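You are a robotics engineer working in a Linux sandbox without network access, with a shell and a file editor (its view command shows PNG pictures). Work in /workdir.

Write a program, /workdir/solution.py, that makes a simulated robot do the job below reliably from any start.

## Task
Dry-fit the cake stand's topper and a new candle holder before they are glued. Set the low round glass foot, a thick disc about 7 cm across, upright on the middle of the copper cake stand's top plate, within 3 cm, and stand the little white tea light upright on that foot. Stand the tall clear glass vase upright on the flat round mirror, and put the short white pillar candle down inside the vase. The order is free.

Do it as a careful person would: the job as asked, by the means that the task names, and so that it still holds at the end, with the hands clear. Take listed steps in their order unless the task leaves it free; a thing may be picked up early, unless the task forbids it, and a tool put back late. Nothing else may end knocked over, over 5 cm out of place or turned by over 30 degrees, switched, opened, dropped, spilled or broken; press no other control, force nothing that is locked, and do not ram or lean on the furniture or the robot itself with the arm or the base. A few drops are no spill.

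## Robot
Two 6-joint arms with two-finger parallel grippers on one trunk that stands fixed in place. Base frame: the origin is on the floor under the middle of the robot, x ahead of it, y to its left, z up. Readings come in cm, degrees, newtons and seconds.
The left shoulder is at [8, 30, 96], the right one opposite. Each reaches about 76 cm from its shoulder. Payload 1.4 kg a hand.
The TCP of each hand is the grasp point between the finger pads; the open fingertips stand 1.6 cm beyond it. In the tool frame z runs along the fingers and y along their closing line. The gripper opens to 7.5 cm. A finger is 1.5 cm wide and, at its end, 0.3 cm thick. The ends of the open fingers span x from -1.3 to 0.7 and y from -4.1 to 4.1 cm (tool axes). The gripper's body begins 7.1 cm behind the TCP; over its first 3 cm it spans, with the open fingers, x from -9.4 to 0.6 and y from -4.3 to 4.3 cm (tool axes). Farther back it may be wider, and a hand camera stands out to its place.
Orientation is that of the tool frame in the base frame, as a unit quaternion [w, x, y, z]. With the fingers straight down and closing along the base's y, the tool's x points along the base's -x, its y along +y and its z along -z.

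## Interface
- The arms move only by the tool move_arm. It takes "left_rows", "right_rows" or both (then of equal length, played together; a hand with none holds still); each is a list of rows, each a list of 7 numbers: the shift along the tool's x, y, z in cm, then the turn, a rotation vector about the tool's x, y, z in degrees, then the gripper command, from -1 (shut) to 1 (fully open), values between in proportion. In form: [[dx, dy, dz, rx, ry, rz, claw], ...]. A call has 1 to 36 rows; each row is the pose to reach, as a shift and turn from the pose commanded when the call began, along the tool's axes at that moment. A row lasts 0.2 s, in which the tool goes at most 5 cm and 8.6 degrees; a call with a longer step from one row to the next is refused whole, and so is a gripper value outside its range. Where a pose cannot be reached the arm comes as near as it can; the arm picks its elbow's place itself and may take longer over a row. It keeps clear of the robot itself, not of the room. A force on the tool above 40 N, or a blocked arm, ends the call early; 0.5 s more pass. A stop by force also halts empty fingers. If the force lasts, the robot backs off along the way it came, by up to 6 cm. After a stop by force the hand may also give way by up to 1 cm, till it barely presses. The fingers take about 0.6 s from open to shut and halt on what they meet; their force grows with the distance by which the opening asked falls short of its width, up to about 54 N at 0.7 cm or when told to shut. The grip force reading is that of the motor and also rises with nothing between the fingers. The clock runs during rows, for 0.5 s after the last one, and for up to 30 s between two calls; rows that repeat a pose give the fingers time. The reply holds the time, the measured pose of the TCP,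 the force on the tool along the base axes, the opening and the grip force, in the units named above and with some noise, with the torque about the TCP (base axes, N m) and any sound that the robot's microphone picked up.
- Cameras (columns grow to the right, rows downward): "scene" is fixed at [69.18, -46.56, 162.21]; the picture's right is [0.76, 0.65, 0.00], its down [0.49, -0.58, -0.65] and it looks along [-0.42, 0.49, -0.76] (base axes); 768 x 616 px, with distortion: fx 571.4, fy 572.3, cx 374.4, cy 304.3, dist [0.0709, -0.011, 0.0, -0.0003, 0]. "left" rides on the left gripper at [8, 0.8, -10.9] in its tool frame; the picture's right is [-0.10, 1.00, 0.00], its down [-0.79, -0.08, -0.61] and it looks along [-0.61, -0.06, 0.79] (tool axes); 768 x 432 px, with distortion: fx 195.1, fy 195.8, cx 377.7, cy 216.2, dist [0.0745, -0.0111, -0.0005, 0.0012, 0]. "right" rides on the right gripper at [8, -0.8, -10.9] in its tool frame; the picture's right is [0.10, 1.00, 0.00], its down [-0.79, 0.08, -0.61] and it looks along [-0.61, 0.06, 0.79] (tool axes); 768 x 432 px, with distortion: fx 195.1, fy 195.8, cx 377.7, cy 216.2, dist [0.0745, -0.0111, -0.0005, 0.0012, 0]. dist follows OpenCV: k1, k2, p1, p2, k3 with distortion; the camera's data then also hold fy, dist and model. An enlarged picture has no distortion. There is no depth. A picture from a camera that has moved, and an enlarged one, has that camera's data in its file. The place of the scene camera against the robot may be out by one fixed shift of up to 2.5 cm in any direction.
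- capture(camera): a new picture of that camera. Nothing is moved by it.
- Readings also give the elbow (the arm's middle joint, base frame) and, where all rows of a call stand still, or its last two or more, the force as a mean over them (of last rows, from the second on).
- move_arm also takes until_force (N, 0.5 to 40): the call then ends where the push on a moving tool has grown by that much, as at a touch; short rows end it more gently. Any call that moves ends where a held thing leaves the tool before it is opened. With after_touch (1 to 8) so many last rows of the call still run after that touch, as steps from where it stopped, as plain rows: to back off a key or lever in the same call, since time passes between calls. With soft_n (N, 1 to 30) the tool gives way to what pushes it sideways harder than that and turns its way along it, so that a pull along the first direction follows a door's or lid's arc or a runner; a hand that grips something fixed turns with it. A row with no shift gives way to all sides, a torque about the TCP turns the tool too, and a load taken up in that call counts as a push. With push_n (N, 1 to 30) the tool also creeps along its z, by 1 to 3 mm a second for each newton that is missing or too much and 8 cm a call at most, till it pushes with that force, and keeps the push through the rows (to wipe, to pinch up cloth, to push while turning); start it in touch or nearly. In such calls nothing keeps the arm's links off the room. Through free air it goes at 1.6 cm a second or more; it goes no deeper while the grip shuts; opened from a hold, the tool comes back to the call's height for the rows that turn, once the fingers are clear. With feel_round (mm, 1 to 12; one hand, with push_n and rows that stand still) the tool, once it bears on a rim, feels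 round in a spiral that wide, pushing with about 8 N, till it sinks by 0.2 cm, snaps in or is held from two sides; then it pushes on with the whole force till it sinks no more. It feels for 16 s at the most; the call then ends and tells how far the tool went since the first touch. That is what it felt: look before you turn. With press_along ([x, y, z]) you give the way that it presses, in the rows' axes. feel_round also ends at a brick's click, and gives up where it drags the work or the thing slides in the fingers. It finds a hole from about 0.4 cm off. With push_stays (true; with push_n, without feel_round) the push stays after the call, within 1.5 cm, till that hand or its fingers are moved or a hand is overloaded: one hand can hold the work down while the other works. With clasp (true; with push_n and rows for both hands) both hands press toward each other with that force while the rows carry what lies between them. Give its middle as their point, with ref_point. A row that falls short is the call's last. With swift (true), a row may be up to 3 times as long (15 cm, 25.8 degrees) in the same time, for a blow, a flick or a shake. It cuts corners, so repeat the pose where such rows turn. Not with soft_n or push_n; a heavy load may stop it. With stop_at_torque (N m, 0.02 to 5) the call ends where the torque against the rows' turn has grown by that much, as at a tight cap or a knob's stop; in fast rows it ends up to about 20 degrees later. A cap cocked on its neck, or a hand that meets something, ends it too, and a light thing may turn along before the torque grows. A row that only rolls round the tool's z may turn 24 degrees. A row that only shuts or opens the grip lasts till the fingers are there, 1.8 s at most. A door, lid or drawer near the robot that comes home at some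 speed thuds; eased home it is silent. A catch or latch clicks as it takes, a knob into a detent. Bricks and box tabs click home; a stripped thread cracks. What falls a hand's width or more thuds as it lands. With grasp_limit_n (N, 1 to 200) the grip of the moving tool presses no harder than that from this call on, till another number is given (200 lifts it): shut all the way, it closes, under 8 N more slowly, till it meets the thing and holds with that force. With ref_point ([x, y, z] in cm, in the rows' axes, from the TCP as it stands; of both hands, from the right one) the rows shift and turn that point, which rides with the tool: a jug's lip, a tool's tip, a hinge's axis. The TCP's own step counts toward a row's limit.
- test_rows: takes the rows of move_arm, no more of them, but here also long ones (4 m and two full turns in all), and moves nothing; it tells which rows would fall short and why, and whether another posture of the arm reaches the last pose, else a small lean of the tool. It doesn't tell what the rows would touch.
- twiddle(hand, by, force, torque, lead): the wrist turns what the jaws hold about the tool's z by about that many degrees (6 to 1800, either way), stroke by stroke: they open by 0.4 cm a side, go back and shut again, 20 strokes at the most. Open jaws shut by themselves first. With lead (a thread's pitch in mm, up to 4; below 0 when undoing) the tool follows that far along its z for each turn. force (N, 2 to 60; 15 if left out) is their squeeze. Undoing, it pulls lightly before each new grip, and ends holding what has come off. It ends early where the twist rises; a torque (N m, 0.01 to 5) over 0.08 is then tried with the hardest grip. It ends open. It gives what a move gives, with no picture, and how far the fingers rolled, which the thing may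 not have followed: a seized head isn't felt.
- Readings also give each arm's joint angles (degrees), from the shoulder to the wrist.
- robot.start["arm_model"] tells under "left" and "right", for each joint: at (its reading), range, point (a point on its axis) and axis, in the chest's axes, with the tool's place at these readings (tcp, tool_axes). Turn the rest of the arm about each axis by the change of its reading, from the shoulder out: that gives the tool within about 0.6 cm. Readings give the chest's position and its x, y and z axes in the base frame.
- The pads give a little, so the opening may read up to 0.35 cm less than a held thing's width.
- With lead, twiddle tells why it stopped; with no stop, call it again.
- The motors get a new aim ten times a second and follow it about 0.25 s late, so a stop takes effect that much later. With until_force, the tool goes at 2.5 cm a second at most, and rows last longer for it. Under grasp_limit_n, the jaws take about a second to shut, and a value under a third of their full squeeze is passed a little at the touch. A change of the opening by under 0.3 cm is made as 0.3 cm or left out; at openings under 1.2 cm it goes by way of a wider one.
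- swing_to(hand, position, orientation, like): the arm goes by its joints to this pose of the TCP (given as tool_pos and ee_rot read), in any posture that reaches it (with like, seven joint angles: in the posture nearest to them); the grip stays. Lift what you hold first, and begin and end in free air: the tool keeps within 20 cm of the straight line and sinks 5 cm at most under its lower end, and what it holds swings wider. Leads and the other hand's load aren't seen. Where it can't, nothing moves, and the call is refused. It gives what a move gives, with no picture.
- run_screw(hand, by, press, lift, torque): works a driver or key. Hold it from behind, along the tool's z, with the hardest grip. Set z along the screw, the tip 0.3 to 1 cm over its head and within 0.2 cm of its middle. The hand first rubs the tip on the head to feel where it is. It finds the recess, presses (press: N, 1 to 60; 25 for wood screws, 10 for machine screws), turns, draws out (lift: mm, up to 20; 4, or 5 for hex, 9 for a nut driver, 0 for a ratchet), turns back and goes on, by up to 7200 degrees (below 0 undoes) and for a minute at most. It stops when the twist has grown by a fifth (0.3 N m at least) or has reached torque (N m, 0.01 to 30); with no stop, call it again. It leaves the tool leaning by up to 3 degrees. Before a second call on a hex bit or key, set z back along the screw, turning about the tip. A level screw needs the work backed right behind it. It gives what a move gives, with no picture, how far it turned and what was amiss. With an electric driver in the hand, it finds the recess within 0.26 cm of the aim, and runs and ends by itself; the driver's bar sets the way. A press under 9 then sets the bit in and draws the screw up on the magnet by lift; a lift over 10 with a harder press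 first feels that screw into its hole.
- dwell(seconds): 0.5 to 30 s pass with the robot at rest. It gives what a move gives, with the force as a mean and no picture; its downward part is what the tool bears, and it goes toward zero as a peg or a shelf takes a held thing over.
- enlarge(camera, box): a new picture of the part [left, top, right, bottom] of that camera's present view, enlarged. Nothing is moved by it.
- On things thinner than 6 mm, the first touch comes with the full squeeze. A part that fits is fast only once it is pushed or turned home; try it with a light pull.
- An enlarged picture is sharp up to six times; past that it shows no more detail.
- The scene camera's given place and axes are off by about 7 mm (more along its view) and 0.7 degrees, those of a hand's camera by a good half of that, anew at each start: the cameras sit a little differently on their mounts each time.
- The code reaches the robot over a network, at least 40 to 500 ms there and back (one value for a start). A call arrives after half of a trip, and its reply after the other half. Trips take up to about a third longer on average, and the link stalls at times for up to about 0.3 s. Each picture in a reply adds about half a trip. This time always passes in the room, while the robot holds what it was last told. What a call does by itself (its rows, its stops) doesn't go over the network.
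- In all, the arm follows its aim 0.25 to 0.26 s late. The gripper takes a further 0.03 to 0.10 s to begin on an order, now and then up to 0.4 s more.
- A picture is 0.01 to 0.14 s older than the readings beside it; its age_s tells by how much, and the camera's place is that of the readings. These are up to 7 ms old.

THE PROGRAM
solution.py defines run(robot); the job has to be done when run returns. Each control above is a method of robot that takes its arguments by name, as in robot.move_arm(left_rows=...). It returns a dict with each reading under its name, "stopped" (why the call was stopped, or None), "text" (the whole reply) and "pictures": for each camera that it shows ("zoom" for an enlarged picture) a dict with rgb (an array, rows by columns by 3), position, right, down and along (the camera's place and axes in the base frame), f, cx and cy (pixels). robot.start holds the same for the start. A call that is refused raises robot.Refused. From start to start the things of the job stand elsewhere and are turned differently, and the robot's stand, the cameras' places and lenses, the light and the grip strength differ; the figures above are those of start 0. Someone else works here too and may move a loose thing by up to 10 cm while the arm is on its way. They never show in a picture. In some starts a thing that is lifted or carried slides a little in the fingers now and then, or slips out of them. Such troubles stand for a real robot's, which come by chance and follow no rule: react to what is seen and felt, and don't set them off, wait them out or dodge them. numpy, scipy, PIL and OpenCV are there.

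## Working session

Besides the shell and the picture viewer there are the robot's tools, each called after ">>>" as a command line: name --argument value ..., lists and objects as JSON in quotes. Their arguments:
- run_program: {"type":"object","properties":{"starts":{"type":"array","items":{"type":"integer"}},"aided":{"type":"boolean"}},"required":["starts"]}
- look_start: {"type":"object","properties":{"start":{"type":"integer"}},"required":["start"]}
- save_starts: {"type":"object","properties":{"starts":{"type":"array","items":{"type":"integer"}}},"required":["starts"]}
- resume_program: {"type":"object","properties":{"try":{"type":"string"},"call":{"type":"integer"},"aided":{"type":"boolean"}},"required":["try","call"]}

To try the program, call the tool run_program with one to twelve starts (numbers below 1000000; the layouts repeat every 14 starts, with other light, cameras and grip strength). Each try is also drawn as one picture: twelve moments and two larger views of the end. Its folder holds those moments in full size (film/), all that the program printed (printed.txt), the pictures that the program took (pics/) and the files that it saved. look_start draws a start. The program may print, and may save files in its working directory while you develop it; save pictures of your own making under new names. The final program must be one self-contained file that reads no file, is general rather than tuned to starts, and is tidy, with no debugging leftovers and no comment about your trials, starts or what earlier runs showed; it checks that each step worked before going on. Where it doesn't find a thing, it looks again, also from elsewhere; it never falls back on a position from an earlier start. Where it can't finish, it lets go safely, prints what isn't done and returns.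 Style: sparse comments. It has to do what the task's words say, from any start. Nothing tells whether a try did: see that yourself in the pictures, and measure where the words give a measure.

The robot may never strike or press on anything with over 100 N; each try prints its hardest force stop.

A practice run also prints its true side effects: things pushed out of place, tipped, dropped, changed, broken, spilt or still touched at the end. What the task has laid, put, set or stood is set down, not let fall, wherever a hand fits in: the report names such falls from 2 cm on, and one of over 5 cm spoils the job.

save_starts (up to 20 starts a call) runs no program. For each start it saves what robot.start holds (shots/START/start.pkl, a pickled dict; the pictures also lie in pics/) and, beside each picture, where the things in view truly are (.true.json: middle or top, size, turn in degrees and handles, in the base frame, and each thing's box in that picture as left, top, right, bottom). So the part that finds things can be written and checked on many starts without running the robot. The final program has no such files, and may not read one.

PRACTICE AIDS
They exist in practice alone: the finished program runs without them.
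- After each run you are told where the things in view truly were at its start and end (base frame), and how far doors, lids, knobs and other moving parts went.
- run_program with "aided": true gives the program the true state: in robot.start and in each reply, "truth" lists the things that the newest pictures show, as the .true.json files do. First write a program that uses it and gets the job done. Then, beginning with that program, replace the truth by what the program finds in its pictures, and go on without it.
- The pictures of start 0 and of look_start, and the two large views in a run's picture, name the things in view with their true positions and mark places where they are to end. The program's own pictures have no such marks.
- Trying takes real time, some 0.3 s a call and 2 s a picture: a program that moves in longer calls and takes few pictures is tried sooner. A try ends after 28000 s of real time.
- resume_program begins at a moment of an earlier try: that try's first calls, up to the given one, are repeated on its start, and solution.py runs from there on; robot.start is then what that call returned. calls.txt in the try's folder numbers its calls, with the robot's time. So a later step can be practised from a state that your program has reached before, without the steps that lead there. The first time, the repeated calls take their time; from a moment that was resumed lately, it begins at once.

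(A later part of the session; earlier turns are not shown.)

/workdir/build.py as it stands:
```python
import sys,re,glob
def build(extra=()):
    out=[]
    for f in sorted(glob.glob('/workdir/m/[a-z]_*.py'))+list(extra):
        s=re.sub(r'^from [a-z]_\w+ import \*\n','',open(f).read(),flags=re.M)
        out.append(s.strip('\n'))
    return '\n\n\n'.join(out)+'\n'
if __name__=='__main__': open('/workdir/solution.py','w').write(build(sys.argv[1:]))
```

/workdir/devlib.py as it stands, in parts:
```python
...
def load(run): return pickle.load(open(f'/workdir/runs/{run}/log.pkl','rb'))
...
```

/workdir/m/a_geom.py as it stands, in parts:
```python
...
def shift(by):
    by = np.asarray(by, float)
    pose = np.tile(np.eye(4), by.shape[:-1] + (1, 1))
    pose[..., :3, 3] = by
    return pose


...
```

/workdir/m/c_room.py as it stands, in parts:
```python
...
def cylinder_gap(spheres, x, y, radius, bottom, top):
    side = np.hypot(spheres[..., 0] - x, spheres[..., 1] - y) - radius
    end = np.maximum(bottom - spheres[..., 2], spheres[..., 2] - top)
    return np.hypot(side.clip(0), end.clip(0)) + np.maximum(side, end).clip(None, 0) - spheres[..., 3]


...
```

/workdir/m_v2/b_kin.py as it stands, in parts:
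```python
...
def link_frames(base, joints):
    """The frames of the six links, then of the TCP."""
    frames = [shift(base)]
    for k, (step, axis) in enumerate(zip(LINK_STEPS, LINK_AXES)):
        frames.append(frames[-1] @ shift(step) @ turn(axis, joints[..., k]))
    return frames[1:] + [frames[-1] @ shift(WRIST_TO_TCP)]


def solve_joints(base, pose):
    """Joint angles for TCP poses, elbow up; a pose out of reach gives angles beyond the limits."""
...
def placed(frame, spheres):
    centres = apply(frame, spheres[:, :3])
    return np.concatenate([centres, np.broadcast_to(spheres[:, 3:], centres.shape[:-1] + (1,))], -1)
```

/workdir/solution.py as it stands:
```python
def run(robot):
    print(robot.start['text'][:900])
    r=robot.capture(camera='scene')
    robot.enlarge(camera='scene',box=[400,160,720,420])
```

```bash
cd /workdir && cat m/g_calib.py m/h_find.py m/i_eyes.py
```

```text
from d_view import *
from f_plan import *
# ---------------------------------------------------------------- where the cameras truly are, by the table's grain

CELL = 0.125
TABLE_CELLS = grid(np.arange(15, 95, CELL), np.arange(-50, 50, CELL), [TABLE])[:, :, 0]
PATCH = 18


def grain(view):
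    """The fine pattern of the table top as from above, and where the view shows it sharply enough."""
    span = norm(TABLE_CELLS - view.eye)
    seen = view.shows(TABLE_CELLS) & (span ** 2 / (view.eye[2] - TABLE) < 0.5 * view.focal[0])
    light = view.sample(view.light() @ np.float32([0.15, 0.4, 0.45]), view.project(TABLE_CELLS))
    mask = seen.astype(np.float32)
    fine, coarse = (cv2.GaussianBlur(light * mask, (0, 0), s) / (cv2.GaussianBlur(mask, (0, 0), s) + 1e-6)
                    for s in (1.3, 5))
    return np.tanh((fine - coarse) * mask / 0.03), seen


def peak_offset(before, top, after):
    return 0.5 * (after - before) / (2 * top - before - after + 1e-9)


def match_grain(chart, view, reach):
    """Pairs of table points: where the view puts a patch of grain, and where the chart has it."""
    pattern, seen = grain(view)
    whole = ndimage.minimum_filter(seen, 2 * PATCH + 1, mode="constant")
    padded, pairs = np.pad(chart, reach), []
    for i, j in np.argwhere(whole[::PATCH, ::PATCH]) * PATCH:
        patch = pattern[i - PATCH:i + PATCH + 1, j - PATCH:j + PATCH + 1]
        fit = cv2.matchTemplate(padded[i - PATCH:i + PATCH + 2 * reach + 1, j - PATCH:j + PATCH + 2 * reach + 1],
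                                patch, cv2.TM_CCOEFF_NORMED)
        a, b = np.unravel_index(fit.argmax(), fit.shape)
        if fit[a, b] > 0.45 and 0 < min(a, b) and max(a, b) < 2 * reach:
            moved = [a + peak_offset(*fit[a - 1:a + 2, b]) - reach, b + peak_offset(*fit[a, b - 1:b + 2]) - reach, 0]
            pairs.append([TABLE_CELLS[i, j], TABLE_CELLS[i, j] + CELL * np.array(moved)])
    pairs = np.array(pairs).reshape(-1, 2, 3)
    if len(pairs) < 8:
        return pairs[:0]
    _, agree = cv2.findHomography(pairs[:, 0, :2], pairs[:, 1, :2], cv2.RANSAC, 0.3, maxIters=5000)
    return pairs[agree.ravel() > 0]


def on_table(pose, rays):
    along = rays @ pose[:3, :3].T
    return pose[:3, 3] + along * (TABLE - pose[2, 3]) / along[:, 2:]


class Shot:
    """A picture from a hand camera, tied to the chart of the table."""
    WANDER = np.radians([0.25, 0.25, 0.3, 0.5, 0.5, 0.5])
    OFFSET = np.radians([1, 1, 1.5, 3, 3, 3])

    def __init__(self, arm):
        self.arm, self.offset = arm, arm.offset
        self.picture = arm.robot.capture(camera=arm.hand)["pictures"][arm.hand]
        self.read = arm.solve(given_pose(self.picture) @ inv(arm.given_mount))
        self.own_parts = placed(inv(arm.pose), np.vstack(arm.bulk(arm.joints)))
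        self.rays = self.points = np.zeros((0, 3))

    def camera(self, offset):
        return self.arm.tool(self.read + offset) @ self.arm.mount

    def view(self):
        return View(self.picture, self.camera(self.offset), placed(self.arm.tool(self.read + self.offset), self.own_parts))

    def misses(self, offset, points):
        local = apply(inv(self.camera(offset)), points)
        miss = (local / norm(local)[:, None] - self.rays) / 0.003
        return (miss / (1 + (miss ** 2).sum(1, keepdims=True) / 4) ** 0.3).ravel()

    def tie(self, chart, reaches, spread):
        """Finds the joint offsets that lay the picture on the chart; tells whether that worked."""
        first = self.offset
        for reach in reaches:
            view = self.view()
            pairs = match_grain(chart, view, reach)
            self.rays, self.points = view.rays(pairs[:, 0]), pairs[:, 1]
            self.offset = least_squares(lambda offset: np.r_[self.misses(offset, self.points),
                                                             (offset - self.arm.usual_offset) / spread],
                                        self.offset, x_scale=0.01).x
        if len(self.points) < 25:
            self.offset = first
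        return len(self.points) >= 25


def adjust(given, charted, shots):
    """Fits the scene camera's pose and all the shots' offsets together; the chart was drawn from the pose charted."""
    scene_rays = [apply(inv(charted), shot.points) for shot in shots]
    groups = [[k for k, shot in enumerate(shots) if shot.arm is arm] for arm in dict.fromkeys(shot.arm for shot in shots)]

    def misses(x):
        pose, offsets = given @ twist(x[:6]), x[6:].reshape(-1, 6)
        parts = [x[:3] / 1.5, x[3:6] / np.radians(0.6)]
        parts += [shot.misses(offset, on_table(pose, rays)) for shot, offset, rays in zip(shots, offsets, scene_rays)]
        for group in groups:
            usual = offsets[group].mean(0)
            parts += [usual / Shot.OFFSET, ((offsets[group] - usual) / Shot.WANDER).ravel()]
        return np.concatenate(parts)

    first = np.concatenate([untwist(inv(given) @ charted)] + [shot.offset for shot in shots])
    x = least_squares(misses, first, x_scale="jac", max_nfev=25).x
    for shot, offset in zip(shots, x[6:].reshape(-1, 6)):
        shot.offset = offset
    for group in groups:
        arm = shots[group[0]].arm
        arm.offset = arm.usual_offset = np.mean([shots[k].offset for k in group], 0)
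    return given @ twist(x[:6])


FINGER_EDGE = np.array([[0.7, 1.1, -2.4], [0.7, 0.7, -1.0], [0.7, 0.2, 1.55], [0.7, 0, 1.6], [-0.3, 0, 1.6],
                        [-3.1, 0, -1.3]])


def measure_mount(arm, views):
    """Moves the hand camera's mount until the open fingers lie where the views, all from the given mount, show them."""
    line = resample(FINGER_EDGE, np.linspace(0, 1, 41)) + [0, OPEN / 2, 0]
    lines = np.array([line, line * [1, -1, 1]])
    points, steps = (lines[:, 1:] + lines[:, :-1]).reshape(-1, 3) / 2, np.diff(lines, axis=1).reshape(-1, 3)

    def score(moves, leeway):
        return np.mean([view.support(points - moves[:, None], steps, 0, leeway)[0] for view in views], 0)

    move = climb(score, np.full(3, 0.4), (0.16, 0.08, 0.04), 600)
    if score(move[None], 0.08)[0] > 0.3:
        arm.mount = shift(move) @ arm.given_mount
from g_calib import *
# ---------------------------------------------------------------- finding things by their outlines

def strokes(outline, poses, eye, count):
    """Short strokes along a thing's outline as seen from the eye, for each of its poses."""
    local = apply(inv(poses), eye[None])[:, 0]
    away, above = norm(local[:, :2])[:, None] + 1e-6, local[:, 2:]
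    frames = poses @ turn(Z, np.arctan2(local[:, 1], local[:, 0]))
    points, steps, tints = [], [], []
    for tint, profile in outline:
        r, z = np.array(profile, float).T
        grazing = np.arccos(np.clip((r[:-1] + np.diff(r) / np.diff(z) * (above - z[:-1])) / away, -1, 1))
        angles = np.c_[np.pi * (above < z[0]), grazing.repeat(2, 1), np.pi * (above > z[-1])]
        blend = resample(np.eye(2 * len(r)), np.linspace(0, 1, count * max(2, 2 * len(r) - 1) + 1)).T
        r, z, angles = r.repeat(2) @ blend, z.repeat(2) @ blend, angles @ blend
        half = np.stack([r * np.cos(angles), r * np.sin(angles), z + 0 * angles], -1)
        line = apply(frames, np.concatenate([half, half[:, -2::-1] * [1, -1, 1]], 1))
        points.append(line[:, :-1])
        steps.append(np.diff(line, axis=1))
        tints.append(np.full(line.shape[1] - 1, tint))
    return np.concatenate(points, 1), np.concatenate(steps, 1), np.concatenate(tints)


def likeness(thing, poses, views, leeway):
    """How well the views bear out the thing at each pose. Glare can blind a view, so the better ones count more."""
    count, leeway = int(np.clip(2.5 / leeway, 4, 16)), max(leeway, thing.rough)
    fit, shown = np.stack([view.support(*strokes(thing.outline, poses, view.eye, count), leeway) for view in views], 1)
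    weights = np.linspace(1, 0.4, len(views))[np.argsort(-fit, 0).argsort(0)]
    return (weights * fit).sum(0) / ((weights * shown).sum(0) + 0.3 * np.sqrt(weights.sum(0)))


def sightings(thing, views, places):
    """The best fits of the upright thing on a grid of places, as (likeness, place)."""
    step = norm(places[0, 1] - places[0, 0])
    coarse = np.concatenate([likeness(thing, shift(part), views, 0.6 * step)
                             for part in np.array_split(places.reshape(-1, 3), places.size // 4000 + 1)])
    coarse = coarse.reshape(places.shape[:2])
    peaks = coarse == ndimage.maximum_filter(coarse, 3)
    for place in places[peaks][np.argsort(-coarse[peaks])[:2 + len(places) // 6]]:
        move = climb(lambda moves, leeway: likeness(thing, shift(place + moves @ [X, Y]), views, leeway),
                     np.full(2, 0.6 * step), (0.25, 0.12), 25)
        place = place + move @ [X, Y]
        yield sum(likeness(thing, shift([place]), views, leeway)[0] for leeway in (0.25, 0.12)) / 2, place


def patch(middle, reach):
    steps = np.linspace(-reach, reach, int(13 + 1.6 * reach))
    return middle + grid(steps, steps, [0])[:, :, 0]


def aim_error(thing, view, sure):
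    """How far a hand's view has a thing from its place; a camera that is unsure of its own may also be off in height."""
    def score(moves, leeway):
        return likeness(thing, shift(moves) @ thing.pose, [view], leeway)

    move = climb(score, np.array([0.3, 0.3, 1e-3 if sure else 0.25]), (0.2, 0.1, 0.05), 80)
    return move * (score(move[None], 0.1)[0] > 0.8 * thing.least)


def measure_hold(arm, views):
    """Finds how the load has slid and turned in the fingers; a low one shows best in the hand's own view, the first."""
    tool = arm.pose
    pinch, side = apply(tool, np.array(arm.grip.on_tool)), tool[:3, 1]
    axes = np.array([np.cross(side, Z), side, Z])

    def poses(moves):
        return shift(pinch + moves[:, :3] @ axes) @ turn(moves[:, 3:] @ axes[:2]) @ shift(-pinch) @ tool @ arm.hold

    def score(moves, leeway):
        return likeness(arm.load, poses(moves), views if tall else views[:1], leeway)

    tall = arm.load.height > 5
    sink, lean = (0.6, 0.07) if tall else (0.25, 0.03)
    move = climb(score, np.array([0.25, 0.2, sink, lean / 2, lean]), (0.4, 0.2, 0.1), 200)[None]
    if score(move, 0.15)[0] > 0.6 * arm.load.least:
        arm.hold = inv(tool) @ poses(move)[0]
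from h_find import *
# ---------------------------------------------------------------- looking

WORK_BOX = grid([22, 80], [-42, 44], [TABLE, TABLE + 14]).reshape(-1, 3)
WORK_PLACES = grid(np.arange(22, 82, 0.8), np.arange(-42, 50, 0.8), [TABLE])[:, :, 0]
FINGER_BOX = grid([-3, 3], [-6, 6], [-2.5, 3]).reshape(-1, 3)
OUTLOOKS = {"right": [(5, 36, 107, 22, -30), (35, 40, 105, 22, 0), (30, 44, 106, 28, 60), (55, 44, 106, 28, 50)],
            "left": [(30, 38, 108, 28, 0), (50, 40, 106, 28, -10), (50, 44, 106, 30, -60), (60, 48, 106, 32, -70)]}


class Eyes:
    def __init__(self, robot, room, arms):
        self.robot, self.room, self.arms = robot, room, arms
        self.given = self.pose = given_pose(robot.start["pictures"]["scene"])
        self.chart = None
        self.rounds = 0

    def scene_view(self, points=WORK_BOX, zoom=2.4):
        picture = self.robot.capture(camera="scene")["pictures"]["scene"]
        cover = np.vstack([part for arm in self.arms for part in arm.bulk(arm.joints)])
        return enlarged(self.robot, "scene", View(picture, self.pose, cover), points, zoom)

    def scene_close(self, thing):
        return [self.scene_view(thing.box(2.5), 1)]

    def hand_view(self, arm):
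        """A picture from where the arm stands; it also tells the arm where that truly is."""
        shot = Shot(arm)
        arm.sure = shot.tie(self.chart, (16, 4), 2 * Shot.WANDER if arm.load else Shot.WANDER)
        arm.offset = shot.offset
        return shot.view()

    def close_views(self, arm, wide, *things):
        """The things, enlarged from the hand's view and from the scene camera."""
        points = np.vstack([thing.box(2.5) for thing in things])
        return [enlarged(self.robot, arm.hand, wide, points, 1), self.scene_view(points, 1)]

    def outlooks(self, arm):
        """Poses to look from; after the first round they stray a little."""
        for usual in OUTLOOKS[arm.hand]:
            stray = np.clip(self.rounds - 1, 0, 2) * arm.random.uniform(-1, 1, 5) * [3, 1.5, 0, 2, 10]
            strayed = arm.outlook(*(usual + stray))
            joints = arm.solve(strayed)
            yield strayed if arm.slack(joints) > 0.03 and arm.gaps(joints).min() > 3 else arm.outlook(*usual)

    def survey(self):
        """Lifts the arms one by one, ties all cameras to the table's grain and finds the things."""
        shots, wide = [], []
        self.rounds += 1
        for arm in self.arms:
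            arm.set_fingers(0)
            arm.rise()
            arm.set_fingers(OPEN)
            tips = []
            for pose in self.outlooks(arm):
                arm.travel(pose)
                shots.append(Shot(arm))
                wide.append(enlarged(self.robot, arm.hand, shots[-1].view(), WORK_BOX, 2))
                tips.append(enlarged(self.robot, arm.hand, View(shots[-1].picture, arm.given_mount), FINGER_BOX, 1))
            arm.park()
            measure_mount(arm, tips)
            scene = self.scene_view()
            chart = grain(scene)[0]
            tied = [shot for shot in shots if shot.tie(chart, (56, 10, 4), Shot.OFFSET)]
            if not any(shot.arm is arm for shot in tied):
                raise Trouble(f"the {arm.hand} camera cannot be tied to the table")
            scene.pose = self.pose = adjust(self.given, self.pose, tied)
            views = [scene] + [view.seen_from(shot.view()) for shot, view in zip(shots, wide) if shot in tied]
            self.search(self.room.stand, views)
        self.chart = sum(grain(view)[0] for view in [scene, *views])
        for thing in self.room.things:
            self.search(thing, views)

    def look_around(self):
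        """Views of the whole table from above, from other places each time; the arms end parked."""
        views = []
        self.rounds += 1
        for arm in self.arms:
            for pose in self.outlooks(arm):
                arm.travel(pose)
                view = self.hand_view(arm)
                if arm.sure:
                    views.append(enlarged(self.robot, arm.hand, view, WORK_BOX, 2))
            arm.park()
        return [self.scene_view(), *views]

    def best_sighting(self, thing, views, grids):
        """The likeness and place of the best fit that leaves room for the other things."""
        others = [other for other in self.room.things if not other.missing and other not in self.room.stack_of(thing)]
        found = [sighting for places in grids for sighting in sightings(thing, views, places)]
        free = [(fit, place) for fit, place in found
                if all(norm(place - other.place) > 0.8 * (thing.bulk[0][0] + other.bulk[0][0]) for other in others)]
        return max(free, key=lambda sighting: sighting[0], default=(0, None))

    def search(self, thing, views):
        """Looks for a thing all over the table and on what it belongs on; tells whether it is seen."""
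        stack = self.room.stack_of(thing)
        seats = [patch(lower.top, lower.bulk[-1][0]) for lower in stack[:stack.index(thing)] if not lower.missing]
        fit, place = self.best_sighting(thing, views, [WORK_PLACES, *seats])
        if fit > thing.least:
            thing.pose, thing.missing = shift(place), False
        return fit > thing.least

    def locate(self, thing, views, reach=2.4):
        """Looks for a thing near its last place; tells whether it is seen."""
        fit, place = self.best_sighting(thing, views, [patch(thing.place, reach)])
        if fit > thing.least:
            thing.pose = shift(place)
        return fit > thing.least

    def notice_moves(self, things, views):
        """Follows things that someone has moved across the table; tells whether there were any."""
        moved = False
        for thing in things:
            here = self.best_sighting(thing, views, [patch(thing.place, 1.6)])[0]
            if here < 1.3 * thing.least:
                fit, place = self.best_sighting(thing, views, [patch([*thing.place[:2], TABLE], 12)])
                if fit > max(thing.least, 1.6 * here):
                    thing.pose, moved = shift(place), True
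        return moved
```

```bash
cd /workdir && cat m/j_job.py; cat dev/vc.py dev/rec.py dev/trace.py tr.sh
```

```text
from i_eyes import *
# ---------------------------------------------------------------- the job

ATTEMPTS = 16
MOVES = 10


def above(pose, height):
    return shift(height * Z) @ pose


def holds(arm):
    least, most = arm.grip.width
    return least < arm.read("grip_width") < most and arm.read("grip_force") > 5


def check_grip(arm, thing):
    if not holds(arm):
        raise Trouble(f"the fingers do not hold the {thing.name}")


class Job:
    def __init__(self, robot):
        self.room = Room()
        self.arms = [Arm(robot, hand, self.room) for hand in HANDS]
        self.eyes = Eyes(robot, self.room, self.arms)
        self.troubles = (Trouble, robot.Refused)
        self.origin = None

    def inspect(self, arm, thing):
        """Looks at a thing, the load and the tall things around; gives a shift of the aim, or None if any was moved."""
        room, eyes = self.room, self.eyes
        wide = eyes.hand_view(arm)
        if arm.load:
            arm.load.pose = arm.pose @ arm.hold
        close = eyes.close_views(arm, wide, thing, arm.load or thing)
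        if arm.load:
            measure_hold(arm, close)
        seen = eyes.locate(thing, close)
        loose = [other for other in (room.vase, room.candle)
                 if other not in (thing, arm.load) and other in room.undone() and not other.missing]
        if not seen and thing.place[2] < TABLE + 2:
            wide, loose = enlarged(arm.robot, arm.hand, wide, thing.box(11), 2), [thing, *loose]
        if loose and eyes.notice_moves(loose, [wide, eyes.scene_view()]):
            return None
        if not (seen or arm.load):
            raise Trouble(f"the {thing.name} is not where it was")
        return shift(aim_error(thing, close[0], arm.sure))

    def reach_for(self, move):
        """Brings the fingers to a thing; gives its pose as the hand sees it, or None if things were moved."""
        arm, thing, grip = move.arm, move.thing, move.grip
        arm.grip = grip
        arm.set_fingers(grip.opening)
        arm.travel(above(thing.pose @ move.grasp, grip.rise))
        arm.settle(above(thing.pose @ move.grasp, grip.rise), 0.5)
        nudge = self.inspect(arm, thing)
        if nudge is None:
            return None
        goal = nudge @ thing.pose @ move.grasp
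        arm.glide(above(goal, 0.73 * grip.rise))
        arm.settle(above(goal, 0.73 * grip.rise))
        arm.glide(above(goal, -grip.press))
        if not grip.press and norm((arm.pose - goal)[:3, 3]) < 1.7:
            arm.settle(goal, tries=2)
        if norm((arm.pose - goal)[:3, 3]) > 1.1:
            raise Trouble(f"the fingers did not get to the {thing.name}")
        return nudge @ thing.pose

    def take(self, move, pose):
        arm, thing = move.arm, move.thing
        hold = inv(arm.pose) @ pose
        arm.set_fingers(0, arm.grip.force)
        check_grip(arm, thing)
        hold[1, 3] = inv(move.grasp)[1, 3]
        arm.load, arm.hold, self.origin = thing, hold, thing.pose
        lifted = above(arm.pose, arm.grip.hover + 0.2)
        arm.glide(lifted)
        arm.settle(lifted, 0.5)
        check_grip(arm, thing)
        if arm.read("grip_width") < arm.grip.secure and len(thing.mishaps) < PATIENCE / 2:
            raise Trouble(f"the {thing.name} sits too loosely to be carried")

    def bring(self, arm, support):
        """Carries the load over the support; gives the pose that sets it down and the height of the hand above that."""
        for _ in range(4):
            cost, grasp = best_release(arm, arm.load, support, inv(arm.hold))
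            if cost == np.inf:
                break
            over = above(*release_poses(support, arm.grip, grasp))
            arm.travel(over)
            arm.settle(over, 0.5)
            check_grip(arm, arm.load)
            before = arm.hold
            nudge = self.inspect(arm, support)
            if nudge is not None:
                goal, rise = release_poses(support, arm.grip, grasp @ before @ inv(arm.hold))
                return nudge @ goal, rise
        raise Trouble(f"the {arm.load.name} cannot be brought to the {support.name}")

    def lower(self, arm, goal, rise):
        """Lowers the load in stages, and comes up again if it is held up on the way."""
        arm.glide(above(goal, rise - 1.2))
        arm.settle(above(goal, rise - 1.2))
        for height in sorted({max(0.2, rise - 2 * arm.grip.hover), 0.2}, reverse=True):
            arm.glide(above(goal, height))
            if arm.pose[2, 3] > goal[2, 3] + height + arm.grip.hover - 1:
                arm.glide(above(goal, rise))
                raise Trouble(f"the {arm.load.name} does not go down")
        check_grip(arm, arm.load)

    def set_down(self, arm, goal):
        """Hands the load's weight to what is under it, lets go and lifts the hand."""
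        arm.lag = np.zeros(6)
        arm.glide(above(goal, -0.5))
        pose = arm.pose
        arm.set_fingers(min(arm.grip.opening, arm.read("grip_width") + 3))
        self.leave(arm, pose)

    def let_down(self, arm):
        """Opens a little in the vase's mouth and feels that the load is gone; fingers that jam there try higher up."""
        for _ in range(4):
            pose = arm.pose
            arm.set_fingers(arm.read("grip_width") + 0.85)
            arm.set_fingers(arm.grip.width[0] - 0.3)
            if not holds(arm):
                return self.leave(arm, pose)
            arm.set_fingers(0)
            arm.glide(above(pose, 0.6))
            arm.settle(above(pose, 0.6))
        raise Trouble(f"the {arm.load.name} does not leave the fingers")

    def leave(self, arm, pose):
        arm.load.pose = shift((pose @ arm.hold)[:3, 3])
        arm.load, arm.lag = None, np.zeros(6)
        arm.glide(above(pose, arm.grip.rise))

    def deliver(self, arm):
        thing, support = arm.load, self.room.goals[arm.load]
        goal, rise = self.bring(arm, support)
        self.lower(arm, goal, rise)
        if support.mouth:
            self.let_down(arm)
        else:
            self.set_down(arm, goal)
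        thing.pose[2, 3] = support.top[2]
        self.check_placed(thing, self.eyes.close_views(arm, self.eyes.hand_view(arm), thing))

    def push(self, move, pose):
        """The harder the fingertips press, the farther they trail their aim."""
        arm, thing, press, start = move.arm, move.thing, move.grip.press, move.thing.place
        thing.pose = shift(move.push) @ thing.pose
        arm.glide(shift(move.push * (1 + 0.7 * press / norm(move.push))) @ pose @ move.grasp, press)
        arm.lag = np.zeros(6)
        arm.withdraw()
        if not self.eyes.locate(thing, self.eyes.close_views(arm, self.eyes.hand_view(arm), thing), 4):
            raise Trouble(f"the {thing.name} is not seen where it was pushed")
        if norm(thing.place - start) < norm(move.push) / 2:
            thing.mishaps.append((arm, move.grip))
        arm.park()

    def carry_out(self, move):
        for other in self.arms:
            if other is not move.arm:
                other.park()
        pose = self.reach_for(move)
        if pose is not None and move.push is not None:
            self.push(move, pose)
        elif pose is not None:
            self.take(move, pose)
            self.deliver(move.arm)

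    def check_placed(self, thing, views):
        support = self.room.goals[thing]
        if not (self.eyes.locate(thing, views) and thing.stands_on(support)):
            raise Trouble(f"the {thing.name} is not seen on the {support.name}")

    def put_back(self, arm):
        thing, grip = arm.load, arm.grip
        goals = self.origin @ HEADINGS @ inv(arm.hold)
        goal = goals[stance_costs(arm, goals, grip.rise, grip.opening, [thing], thing).argmin()]
        arm.travel(above(goal, grip.rise))
        arm.settle(above(goal, grip.rise), 0.5)
        self.set_down(arm, goal)
        thing.pose[2, 3] = self.origin[2, 3]

    def recover(self, arm):
        """Brings an arm to rest; a load that it still holds goes back to where it stood."""
        if arm.load and holds(arm):
            arm.withdraw()
            self.put_back(arm)
        elif arm.load:
            thing, arm.load = arm.load, None
            thing.pose, thing.missing = shift([*(arm.pose @ arm.hold)[:2, 3], TABLE]), True
        if arm.read("grip_width") > arm.opening + 0.3:
            arm.set_fingers(min(OPEN, arm.read("grip_width") + 2))
        arm.withdraw()
        arm.park()
        arm.set_fingers(OPEN)

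    def take_stock(self):
        """Finds all things anew, with the arms out of the way."""
        room, eyes = self.room, self.eyes
        if eyes.chart is None:
            return eyes.survey()
        for arm in self.arms:
            self.recover(arm)
        views = eyes.look_around()
        for thing in room.things:
            lost = thing.missing or thing in room.needed and not (
                eyes.locate(thing, views) or eyes.locate(thing, eyes.scene_close(thing)))
            # Glare can hide the clear foot on the copper plate.
            if lost and not eyes.search(thing, views) and not (thing is room.foot and thing.stands_on(room.stand)):
                thing.missing = True

    def confirm(self):
        """Looks at the finished work with both hands clear of it."""
        for arm in self.arms:
            arm.park()
        for thing in (self.room.vase, self.room.candle, self.room.light):
            self.check_placed(thing, self.eyes.scene_close(thing))

    def advance(self):
        """Makes the next move; tells whether there was one."""
        move = next_move(self.arms, self.room)
        if not move:
            unseen = [thing.name for thing in self.room.needed if thing.missing]
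            if unseen:
                raise Trouble("not seen: " + ", ".join(unseen))
            return False
        try:
            if not move.arm:
                raise Trouble(f"no hand has room to get at the {move.thing.name}")
            self.carry_out(move)
        except self.troubles:
            move.thing.mishaps.append((move.arm, move.grip))
            raise
        return True

    def attempt(self):
        self.take_stock()
        if any(thing.missing for thing in self.room.things):
            self.take_stock()
        for moves in range(MOVES):
            if not self.advance():
                return self.confirm() if moves and not self.room.undone() else None
        raise Trouble("the things do not stay in place")

    def work(self):
        for _ in range(ATTEMPTS):
            try:
                self.attempt()
                break
            except self.troubles as trouble:
                print(trouble)
        for arm in self.arms:
            try:
                self.recover(arm)
            except self.troubles as trouble:
                print(trouble)
        for thing in self.room.undone():
            print(f"not done: the {thing.name} is not seen on the {self.room.goals[thing].name}")


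def run(robot):
    Job(robot).work()
def run(robot):
    job=Job(robot); job.take_stock(); room=job.room
    for th in (room.vase,room.candle):
        for k in range(2):
            try:
                if th in room.undone():
                    m=best_move(job.arms,th); a_move(m,None,None,None); job.carry_out(m)
            except Trouble as t: print('setup',t); return
import pickle, time, traceback
np.set_printoptions(linewidth=200, suppress=True, precision=2)
class Recorder:
    def __init__(s, robot):
        s.robot = robot; s.start = robot.start; s.Refused = robot.Refused; s.log = [('start', {}, robot.start)]; s.notes = []
    def __getattr__(s, name):
        def call(**kw):
            r = getattr(s.robot, name)(**kw); s.log.append((name, kw, {a:b for a,b in r.items() if a!='pictures'})); return r
        return call
    def note(s, tag, **kw): s.notes.append((len(s.log) - 1, tag, kw))
    def truth(s, n):
        for _, _, r in s.log[::-1]:
            for x in r.get('truth', []):
                if x['name'] == n: return np.array(x.get('centre', x.get('top')))
    def save(s): pickle.dump((s.log, s.notes), open('log.pkl', 'wb'))
TRUE={'cake stand':"cake stand's top plate",'mirror':'round mirror','vase':'glass vase','pillar candle':'short pillar candle','glass foot':'glass foot','tea light':'tea light'}
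MID={'cake stand':21.6,'mirror':.3,'vase':9,'pillar candle':4.7,'glass foot':1.22,'tea light':1.8}
REC=None; LINES=[]; HELD=None
def say(*a): LINES.append(f'[{len(REC.log)-1}] '+' '.join(str(x) for x in a))
def tru(thing):
    for _,_,r in REC.log[::-1]:
        for x in r.get('truth',[]):
            if x['name']==TRUE.get(thing.name) and (thing.name!='mirror' or 'top' in x): return np.array(x.get('centre',x.get('top')))-Z*MID[thing.name],x.get('tilt')
    return None,None
def pack(v):
    if not hasattr(v,'packed'): v.packed=(cv2.imencode('.jpg',v.rgb,[1,95])[1],v.focal,v.centre,v.dist,None if np.isscalar(v.filled) else cv2.imencode('.png',(v.filled>0).astype(np.uint8))[1],v.pose,v.cover)
    return v.packed
def wrap(owner,name,after):
    old=getattr(owner,name) if owner else globals()[name]
    def new(*a,**k):
        pre=getattr(after,'pre',lambda *a,**k:None)(*a,**k); r=old(*a,**k); after(r,pre,*a,**k); return r
    setattr(owner,name,new) if owner else globals().__setitem__(name,new)
def a_sight(r,pre,s,thing,views,grids):
    n=grids[0].shape[0]; say('  sight',thing.name,'n',n,'views',len(views),'fit %.2f'%r[0],r[1],'each',np.array([likeness(thing,shift([r[1]]),[v],.15)[0] for v in views]) if r[1] is not None else '','true',*tru(thing))
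    if n<50 and n!=15: REC.note('sight',thing=thing.name,views=[pack(v) for v in views],place=r[1],n=n,truth=tru(thing),fit=r[0])
wrap(Eyes,'best_sighting',a_sight)
def a_close(r,pre,thing,view,sure): say('  aim',thing.name,sure,r)
wrap(None,'aim_error',a_close)
def a_letgo(r,pre,s,arm,*o): say('  LETGO',pre)
def p_letgo(s,arm,*o):
    t=arm.load; su=s.room.goals[t]; a,tilt=tru(t); b=tru(su)[0]
    return None if a is None or b is None else f'{t.name} off {a-b-su.seat*Z} tilt {tilt}'
a_letgo.pre=p_letgo
wrap(Job,'leave',a_letgo)
def a_hold(r,pre,arm,views):
    P=arm.pose@arm.hold; B=arm.pose@pre; say('  hold',arm.load.name,(P-B)[:3,3],np.array([likeness(arm.load,P[None],[v],.15)[0] for v in views]),'at',P[:3,3],'tilt %.1f'%np.degrees(np.arccos(min(1,P[2,2]))),'true',*tru(arm.load),'w',arm.read('grip_width'))
    REC.note('hold',thing=arm.load.name,views=[pack(v) for v in views],tool=arm.pose,before=pre,after=arm.hold,truth=tru(arm.load))
a_hold.pre=lambda arm,view: arm.hold.copy()
wrap(None,'measure_hold',a_hold)
def a_move(r,pre,arms,room):
    global HELD; HELD=r and r.thing.name
    if r and r.arm: say('MOVE',r.thing.name,r.arm.hand,'cost %.1f'%r.cost,'pitch %.0f'%np.degrees(-np.arcsin(r.grasp[2,0])),'head %.0f'%np.degrees(np.arctan2(-r.grasp[0,1],r.grasp[1,1])),'' if r.push is None else f'SLIDE {r.push} lean {np.degrees(np.arccos(-r.grasp[2,2])):.0f}')
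    else: say('MOVE none',r and r.thing.name)
wrap(None,'next_move',a_move)
def a_glide(r,pre,arm,goal,*a,**k): say('   glide err',arm.pose[:3,3]-goal[:3,3],'z %.1f'%goal[2,3],'F',arm.read('wrist_force'))
wrap(Arm,'glide',a_glide)
def a_settle(r,pre,arm,goal,*a,**k): say('   settle err',arm.pose[:3,3]-goal[:3,3],'rot %.1f'%np.degrees(norm(untwist(inv(goal)@arm.pose)[3:])))
wrap(Arm,'settle',a_settle)
def a_fing(r,pre,arm,*a,**k): say('   fingers',a,arm.read('grip_width'),arm.read('grip_force'),'moved',arm.pose[:3,3]-pre,'THUD' if 'heard' in arm.reply['text'] else '')
a_fing.pre=lambda arm,*a,**k: arm.pose[:3,3]
wrap(Arm,'set_fingers',a_fing)
def a_route(r,pre,arm,goal): g=arm.gaps(resample(r,np.linspace(0,1,40))).min(-1); say('   route',arm.hand,'gaps %.1f %.1f %.1f'%(g[0],g.min(),g[-1]))
wrap(Arm,'route',a_route)
def a_tie(r,pre,s,*a): say('   tie',len(s.points),(s.arm.tool(s.read+s.offset)-s.arm.tool(s.read+pre))[:3,3])
a_tie.pre=lambda s,*a: s.offset
wrap(Shot,'tie',a_tie)
_init=Trouble.__init__
def _tr(s,*a): _init(s,*a); say('TROUBLE',*a,'|',REC.log[-1][2].get('stopped'),REC.log[-1][2].get('time'),*[(n,x.get('centre'),x.get('tilt')) for x in REC.log[-1][2].get('truth',[]) for n in TRUE if x['name']==TRUE[n] and n in str(a)+str(HELD)])
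Trouble.__init__=_tr
_run=run
def run(robot):
    global REC
    REC=Recorder(robot); t0=time.process_time()
    try: _run(REC)
    finally:
        open('trace.txt','w').write('\n'.join(LINES)+f'\ncpu {time.process_time()-t0:.0f} rss {__import__("resource").getrusage(0).ru_maxrss//1024}\n')
        REC.log=[(n,k,{a:b for a,b in r.items() if a!='pictures' or i==0}) for i,(n,k,r) in enumerate(REC.log)]; REC.save()
#!/bin/bash
# tr.sh run from to
awk -v a=${2:-0} -v b=${3:-9999} '{n=substr($1,2)+0; if(n>=a&&n<=b) print}' /workdir/runs/$1/trace.txt | sed -E 's/ each \[[^]]*\]//; s/ F \[.*//; s/  +/ /g' | grep -v -E "${4:-route|n 5 views}" | cut -c1-165
```

```bash
cd /workdir && python3 build.py && ls runs | tail -8 && cat > t28.py <<'E'
import numpy as np, pickle
from solution import *
np.set_printoptions(linewidth=200, suppress=True, precision=2)
base=np.array([8,30,96.])
j=np.radians([26.6,72.5,0,26.3,49.3,101.6,26.2])
import glob
for run in ('051_start117','053_start117'):
    try: log,notes=pickle.load(open(f'runs/{run}/log.pkl','rb'))
    except Exception as e: print(run,e); continue
    st=log[0][2]
    print(st['arm_model']['left']['point'])
    for i,(n,k,r) in enumerate(log):
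        if r.get('stopped'):
            print(run,i,n,r['stopped'],r['left_joint angles'],r['left_elbow'],r['left_tool_pos'],r['left_wrist_force'])
            pose=shift(r['left_tool_pos']); pose[:3,:3]=Rotation.from_quat(np.roll(r['left_ee_rot'],-1)).as_matrix()
            b=np.add(st["chest position"], [*st["arm_model"]['left']["point"][0][:2], 0])
            q=solve_joints(b,pose); print(np.degrees(q)); fr=link_frames(b,q)
            for kk in (1,2):
                s=placed(fr[kk],BULK[kk]); print(kk,np.c_[s,cylinder_gap(s,41.9,16.8,8.1,97,98.9)])
E
python3 t28.py
```

```text
049_start114
049_start118
050_start112
050_start117
051_start112
051_start117
052_start117
053_start117
051_start117 [Errno 2] No such file or directory: 'runs/051_start117/log.pkl'
053_start117 [Errno 2] No such file or directory: 'runs/053_start117/log.pkl'
```

```bash
cd /workdir && ls runs/051_start117 runs/051_start117/film runs/052_start117 runs/053_start117; grep -E "TROUBLE|MOVE" runs/05[1-3]_start117/trace.txt | cut -c1-220
```

```text
runs/051_start117:
calls.txt
film
film.png
pics
printed.txt
solution.py

runs/051_start117/film:
00_0s.png
01_45s.png
02_110s.png
03_188s.png
04_273s.png
05_400s.png
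06_463s.png
07_539s.png
08_569s.png
09_670s.png
10_700s.png
11_730s.png

runs/052_start117:
calls.txt
film
film.png
log.pkl
pics
printed.txt
solution.py
trace.txt

runs/053_start117:
calls.txt
film
film.png
pics
printed.txt
solution.py
[80] MOVE vase right cost 0.1 pitch 25 head 10 
[104] TROUBLE the right arm was stopped | stopped in row 8 (right hand): the held thing left the tool; the commanded pose is now the measured one 131.4 ('vase', [39.9, -20.2, 80.1], 90)
```

```bash
cd /workdir && cat runs/051_start117/printed.txt runs/053_start117/printed.txt; ./tr.sh 052_start117 80 110 xxxx; python3 - <<'E'
import numpy as np, pickle
from solution import *
np.set_printoptions(linewidth=200, suppress=True, precision=2)
log,notes=pickle.load(open('runs/052_start117/log.pkl','rb'))
for i in range(88,106):
    n,k,r=log[i]
    t=[x for x in r.get('truth',[]) if x['name']=='glass vase']
    print(i,n,len(k.get('right_rows',[])),r.get('time'),r.get('right_tool_pos'),r.get('right_grip_width'),r.get('right_grip_force'),[(x.get('centre'),x.get('tilt')) for x in t])
st=log[0][2]
b=np.add(st["chest position"], [*st["arm_model"]['left']["point"][0][:2], 0]); print(b)
q=np.radians([-26.6,72.5,26.3,49.3,0,0])
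for sw in (-26.6,26.6):
    q[0]=np.radians(sw)
    fr=link_frames(b,q); print(sw, fr[2][:3,3], fr[-1][:3,3])
    for kk in (1,2):
        s=placed(fr[kk],BULK[kk]); print(kk,np.c_[s,cylinder_gap(s,41.9,16.8,8.1,97,98.9)])
E
```

```text
setup the pillar candle does not go down
setup the pillar candle does not go down
0 r behind lean 48 roll 20 over 47 y.w 0.0 along 0.1 across 0.0 the glass foot is not where it was
1 r behind lean 48 roll 20 over 48 y.w 0.2 along 4.2 across 1.6 
2 r top lean 45 roll 0 over 37 y.w 0.6 along 0.1 across 0.1 the fingers did not get to the glass foot
3 r behind lean 36 roll 20 over 19 y.w 0.2 along 3.8 across 1.0 
4 r behind lean 48 roll -20 over 41 y.w 0.3 along 4.2 across -0.3 
Traceback (most recent call last):
  File "solution.py", line 1377, in run
    try: job.carry_out(m); t=''
         ~~~~~~~~~~~~~^^^
  File "solution.py", line 1247, in carry_out
    pose = self.reach_for(move)
  File "solution.py", line 1143, in reach_for
    arm.settle(above(goal, 0.73 * grip.rise))
    ~~~~~~~~~~^^^^^^^^^^^^^^^^^^^^^^^^^^^^^^^
  File "solution.py", line 522, in settle
    self.follow(np.array([now, now + 0.9 * step]))
    ~~~~~~~~~~~^^^^^^^^^^^^^^^^^^^^^^^^^^^^^^^^^^^
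  File "solution.py", line 500, in follow
    self.send(part)
    ~~~~~~~~~^^^^^^
  File "solution.py", line 479, in send
    raise Trouble(f"the {self.hand} arm was stopped")
<run_path>.Trouble: the left arm was stopped

During handling of the above exception, another exception occurred:

Traceback (most recent call last):
  File "solution.py", line 1379, in run
    t=str(e); job.recover(m.arm)
              ~~~~~~~~~~~^^^^^^^
  File "solution.py", line 1278, in recover
    arm.withdraw()
    ~~~~~~~~~~~~^^
  File "solution.py", line 569, in withdraw
    self.follow(path[:last + 1])
    ~~~~~~~~~~~^^^^^^^^^^^^^^^^^
  File "solution.py", line 500, in follow
    self.send(part)
    ~~~~~~~~~^^^^^^
  File "solution.py", line 479, in send
    raise Trouble(f"the {self.hand} arm was stopped")
<run_path>.Trouble: the left arm was stopped
time: 728.5
left_tool_pos: [61.77, 3.7, 83.56]
left_ee_rot: [0.288, -0.024, 0.957, -0.034]
left_wrist_force: [0.7, -0.1, 0.3]
left_ft_torque: [0.04, -0.01, -0.02]
left_grip_width: 0.0
left_grip_force: 39.7
left_joint angles: [26.6, 72.5, 0.0, 26.3, 49.3, 101.6, 26.2]
left_elbow: [30.29, 17.8, 103.9]
right_tool_pos: [24.05, -51.17, 107.66]
right_ee_rot: [0.198, 0.383, 0.897, -0.099]
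right_wrist_force: [-0.8, 0.8, -0.1]
right_ft_torque: [-0.01, 0.0, -0.01]
right_grip_width: 0.0
right_grip_force: 39.2
right_joint angles: [-49.0, -8.9, 0.0, 91.3, 72.0, 90.3, -2.7]
right_elbow: [4.59, -28.4, 122.12]
left joints allow a turn about the tool's z of: [10.0, -90.0]
the left upper arm leant on something, up to 26 N
chest position: [-0.0, -0.0, 96.0]
chest axes: [[1.0, 0.0, 0.0], [0.0, 1.0, 0.0], [0.0, 0.0, 1.0]]
stops so far: 1
stopped in row 6 (left hand): the arm was blocked (upper arm on somethi
[80] tie 258 [ 0.03 0. -0.01]
[80] tie 143 [-0.02 0.02 0.01]
[80] tie 169 [-0.03 0.01 -0.02]
[80] tie 113 [ 0. -0.05 0.03]
[80] tie 90 [-1.46 0.78 -0.1 ]
[80] tie 131 [-1.36 0.92 -0.34]
[80] tie 124 [-1.55 0.59 -0.6 ]
[80] tie 147 [-1.26 0.81 -0.77]
[80] sight cake stand n 75 views 9 fit 0.19 [40.91 16.86 76. ] true [41.9 16.8 76. ] None
[80] sight candle holder n 75 views 9 fit 0.34 [67.5 24.52 76. ] true None None
[80] sight candle holder n 75 views 9 fit 0.24 [68.29 33.94 76. ] true None None
[80] sight ribbon spool n 75 views 9 fit 0.33 [73.29 17.4 76. ] true None None
[80] sight cake stand n 75 views 9 fit 0.19 [40.91 16.86 76. ] true [41.9 16.8 76. ] None
[80] sight mirror n 75 views 9 fit 0.71 [ 44.62 -10.6 76. ] true [ 46. -10.6 76. ] None
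[80] sight vase n 75 views 9 fit 0.32 [ 57.96 -23.77 76. ] true [ 59.4 -23.5 76. ] 0
[80] sight pillar candle n 75 views 9 fit 0.53 [60.68 0.07 76. ] true [61.8 0.3 76. ] 0
[80] sight glass foot n 75 views 9 fit 0.30 [57.54 10.39 76. ] true [58.6 10.4 75.98] 0
[80] sight tea light n 75 views 9 fit 0.36 [33.53 -7.75 76. ] true [34.9 -7.8 76. ] 0
[80] MOVE vase right cost 0.1 pitch 25 head 10 
[80] route left gaps 11.2 11.2 11.2
[82] fingers (3.4,) 3.46 0.1 moved [-0.15 -0. -0.03] 
[82] route right gaps 11.2 2.0 2.0
[83] settle err [ 0.08 -0.04 0.24] rot 0.3
[84] tie 265 [-0.68 0.4 0.02]
[87] sight vase n 16 views 2 fit 0.28 [ 57.95 -23.74 76. ] true [ 59.4 -23.5 76. ] 0
[94] sight pillar candle n 15 views 2 fit 0.52 [60.71 0.08 76. ] true [61.8 0.3 76. ] 0
[94] aim vase True [ 0. 0. -0.]
[95] glide err [ 0.02 -0.05 -0.31] z 96.1
[97] settle err [0.02 0.01 0.11] rot 0.2
[98] glide err [-0.02 0.04 0.25] z 92.1
[99] settle err [-0.21 -0.08 -0.1 ] rot 0.2
[100] fingers (0, 200) 0.56 51.1 moved [-0.03 0.19 0.02] 
[101] glide err [-0.81 -0.22 -1.33] z 96.4
[103] settle err [-0.09 0.04 -0.28] rot 0.6
[103] route right gaps 4.0 4.0 4.2
[104] TROUBLE the right arm was stopped | stopped in row 8 (right hand): the held thing left the tool; the commanded pose is now the measured one 131.4 ('vase', [39.
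88 capture 0 None None None None [([59.4, -23.5, 85.0], 0)]
89 enlarge 0 None None None None [([59.4, -23.5, 85.0], 0)]
90 enlarge 0 None None None None [([59.4, -23.5, 85.0], 0)]
91 enlarge 0 None None None None [([59.4, -23.5, 85.0], 0)]
92 enlarge 0 None None None None [([59.4, -23.5, 85.0], 0)]
93 enlarge 0 None None None None [([59.4, -23.5, 85.0], 0)]
94 enlarge 0 None None None None [([59.4, -23.5, 85.0], 0)]
95 move_arm 7 116.3 [59.25, -19.36, 96.9] 3.46 0.1 [([59.4, -23.5, 85.0], 0)]
96 move_arm 1 117.2 [59.22, -19.3, 96.88] 3.46 0.0 [([59.4, -23.5, 85.0], 0)]
97 move_arm 1 118.1 [59.24, -19.3, 97.35] 3.46 0.1 [([59.4, -23.5, 85.0], 0)]
98 move_arm 9 120.5 [59.23, -19.27, 93.48] 3.46 0.0 [([59.4, -23.5, 85.0], 0)]
99 move_arm 5 122.2 [59.05, -19.39, 93.11] 3.46 0.2 [([59.4, -23.5, 85.0], 0)]
100 move_arm 2 123.5 [59.02, -19.2, 93.13] 0.56 51.1 [([59.4, -23.5, 85.2], 3)]
101 move_arm 8 125.8 [58.22, -19.44, 96.08] 0.54 51.0 [([57.9, -23.8, 88.1], 4)]
102 move_arm 6 127.6 [58.85, -18.98, 96.93] 0.54 50.8 [([58.7, -23.4, 88.7], 3)]
103 move_arm 1 128.5 [58.9, -19.17, 97.22] 0.54 50.8 [([58.7, -23.4, 89.0], 3)]
104 move_arm 14 131.4 [52.72, -10.9, 99.73] 0.0 39.5 [([39.9, -20.2, 80.1], 90)]Traceback (most recent call last):
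  File "<stdin>", line 6, in <module>
IndexError: list index out of range
```

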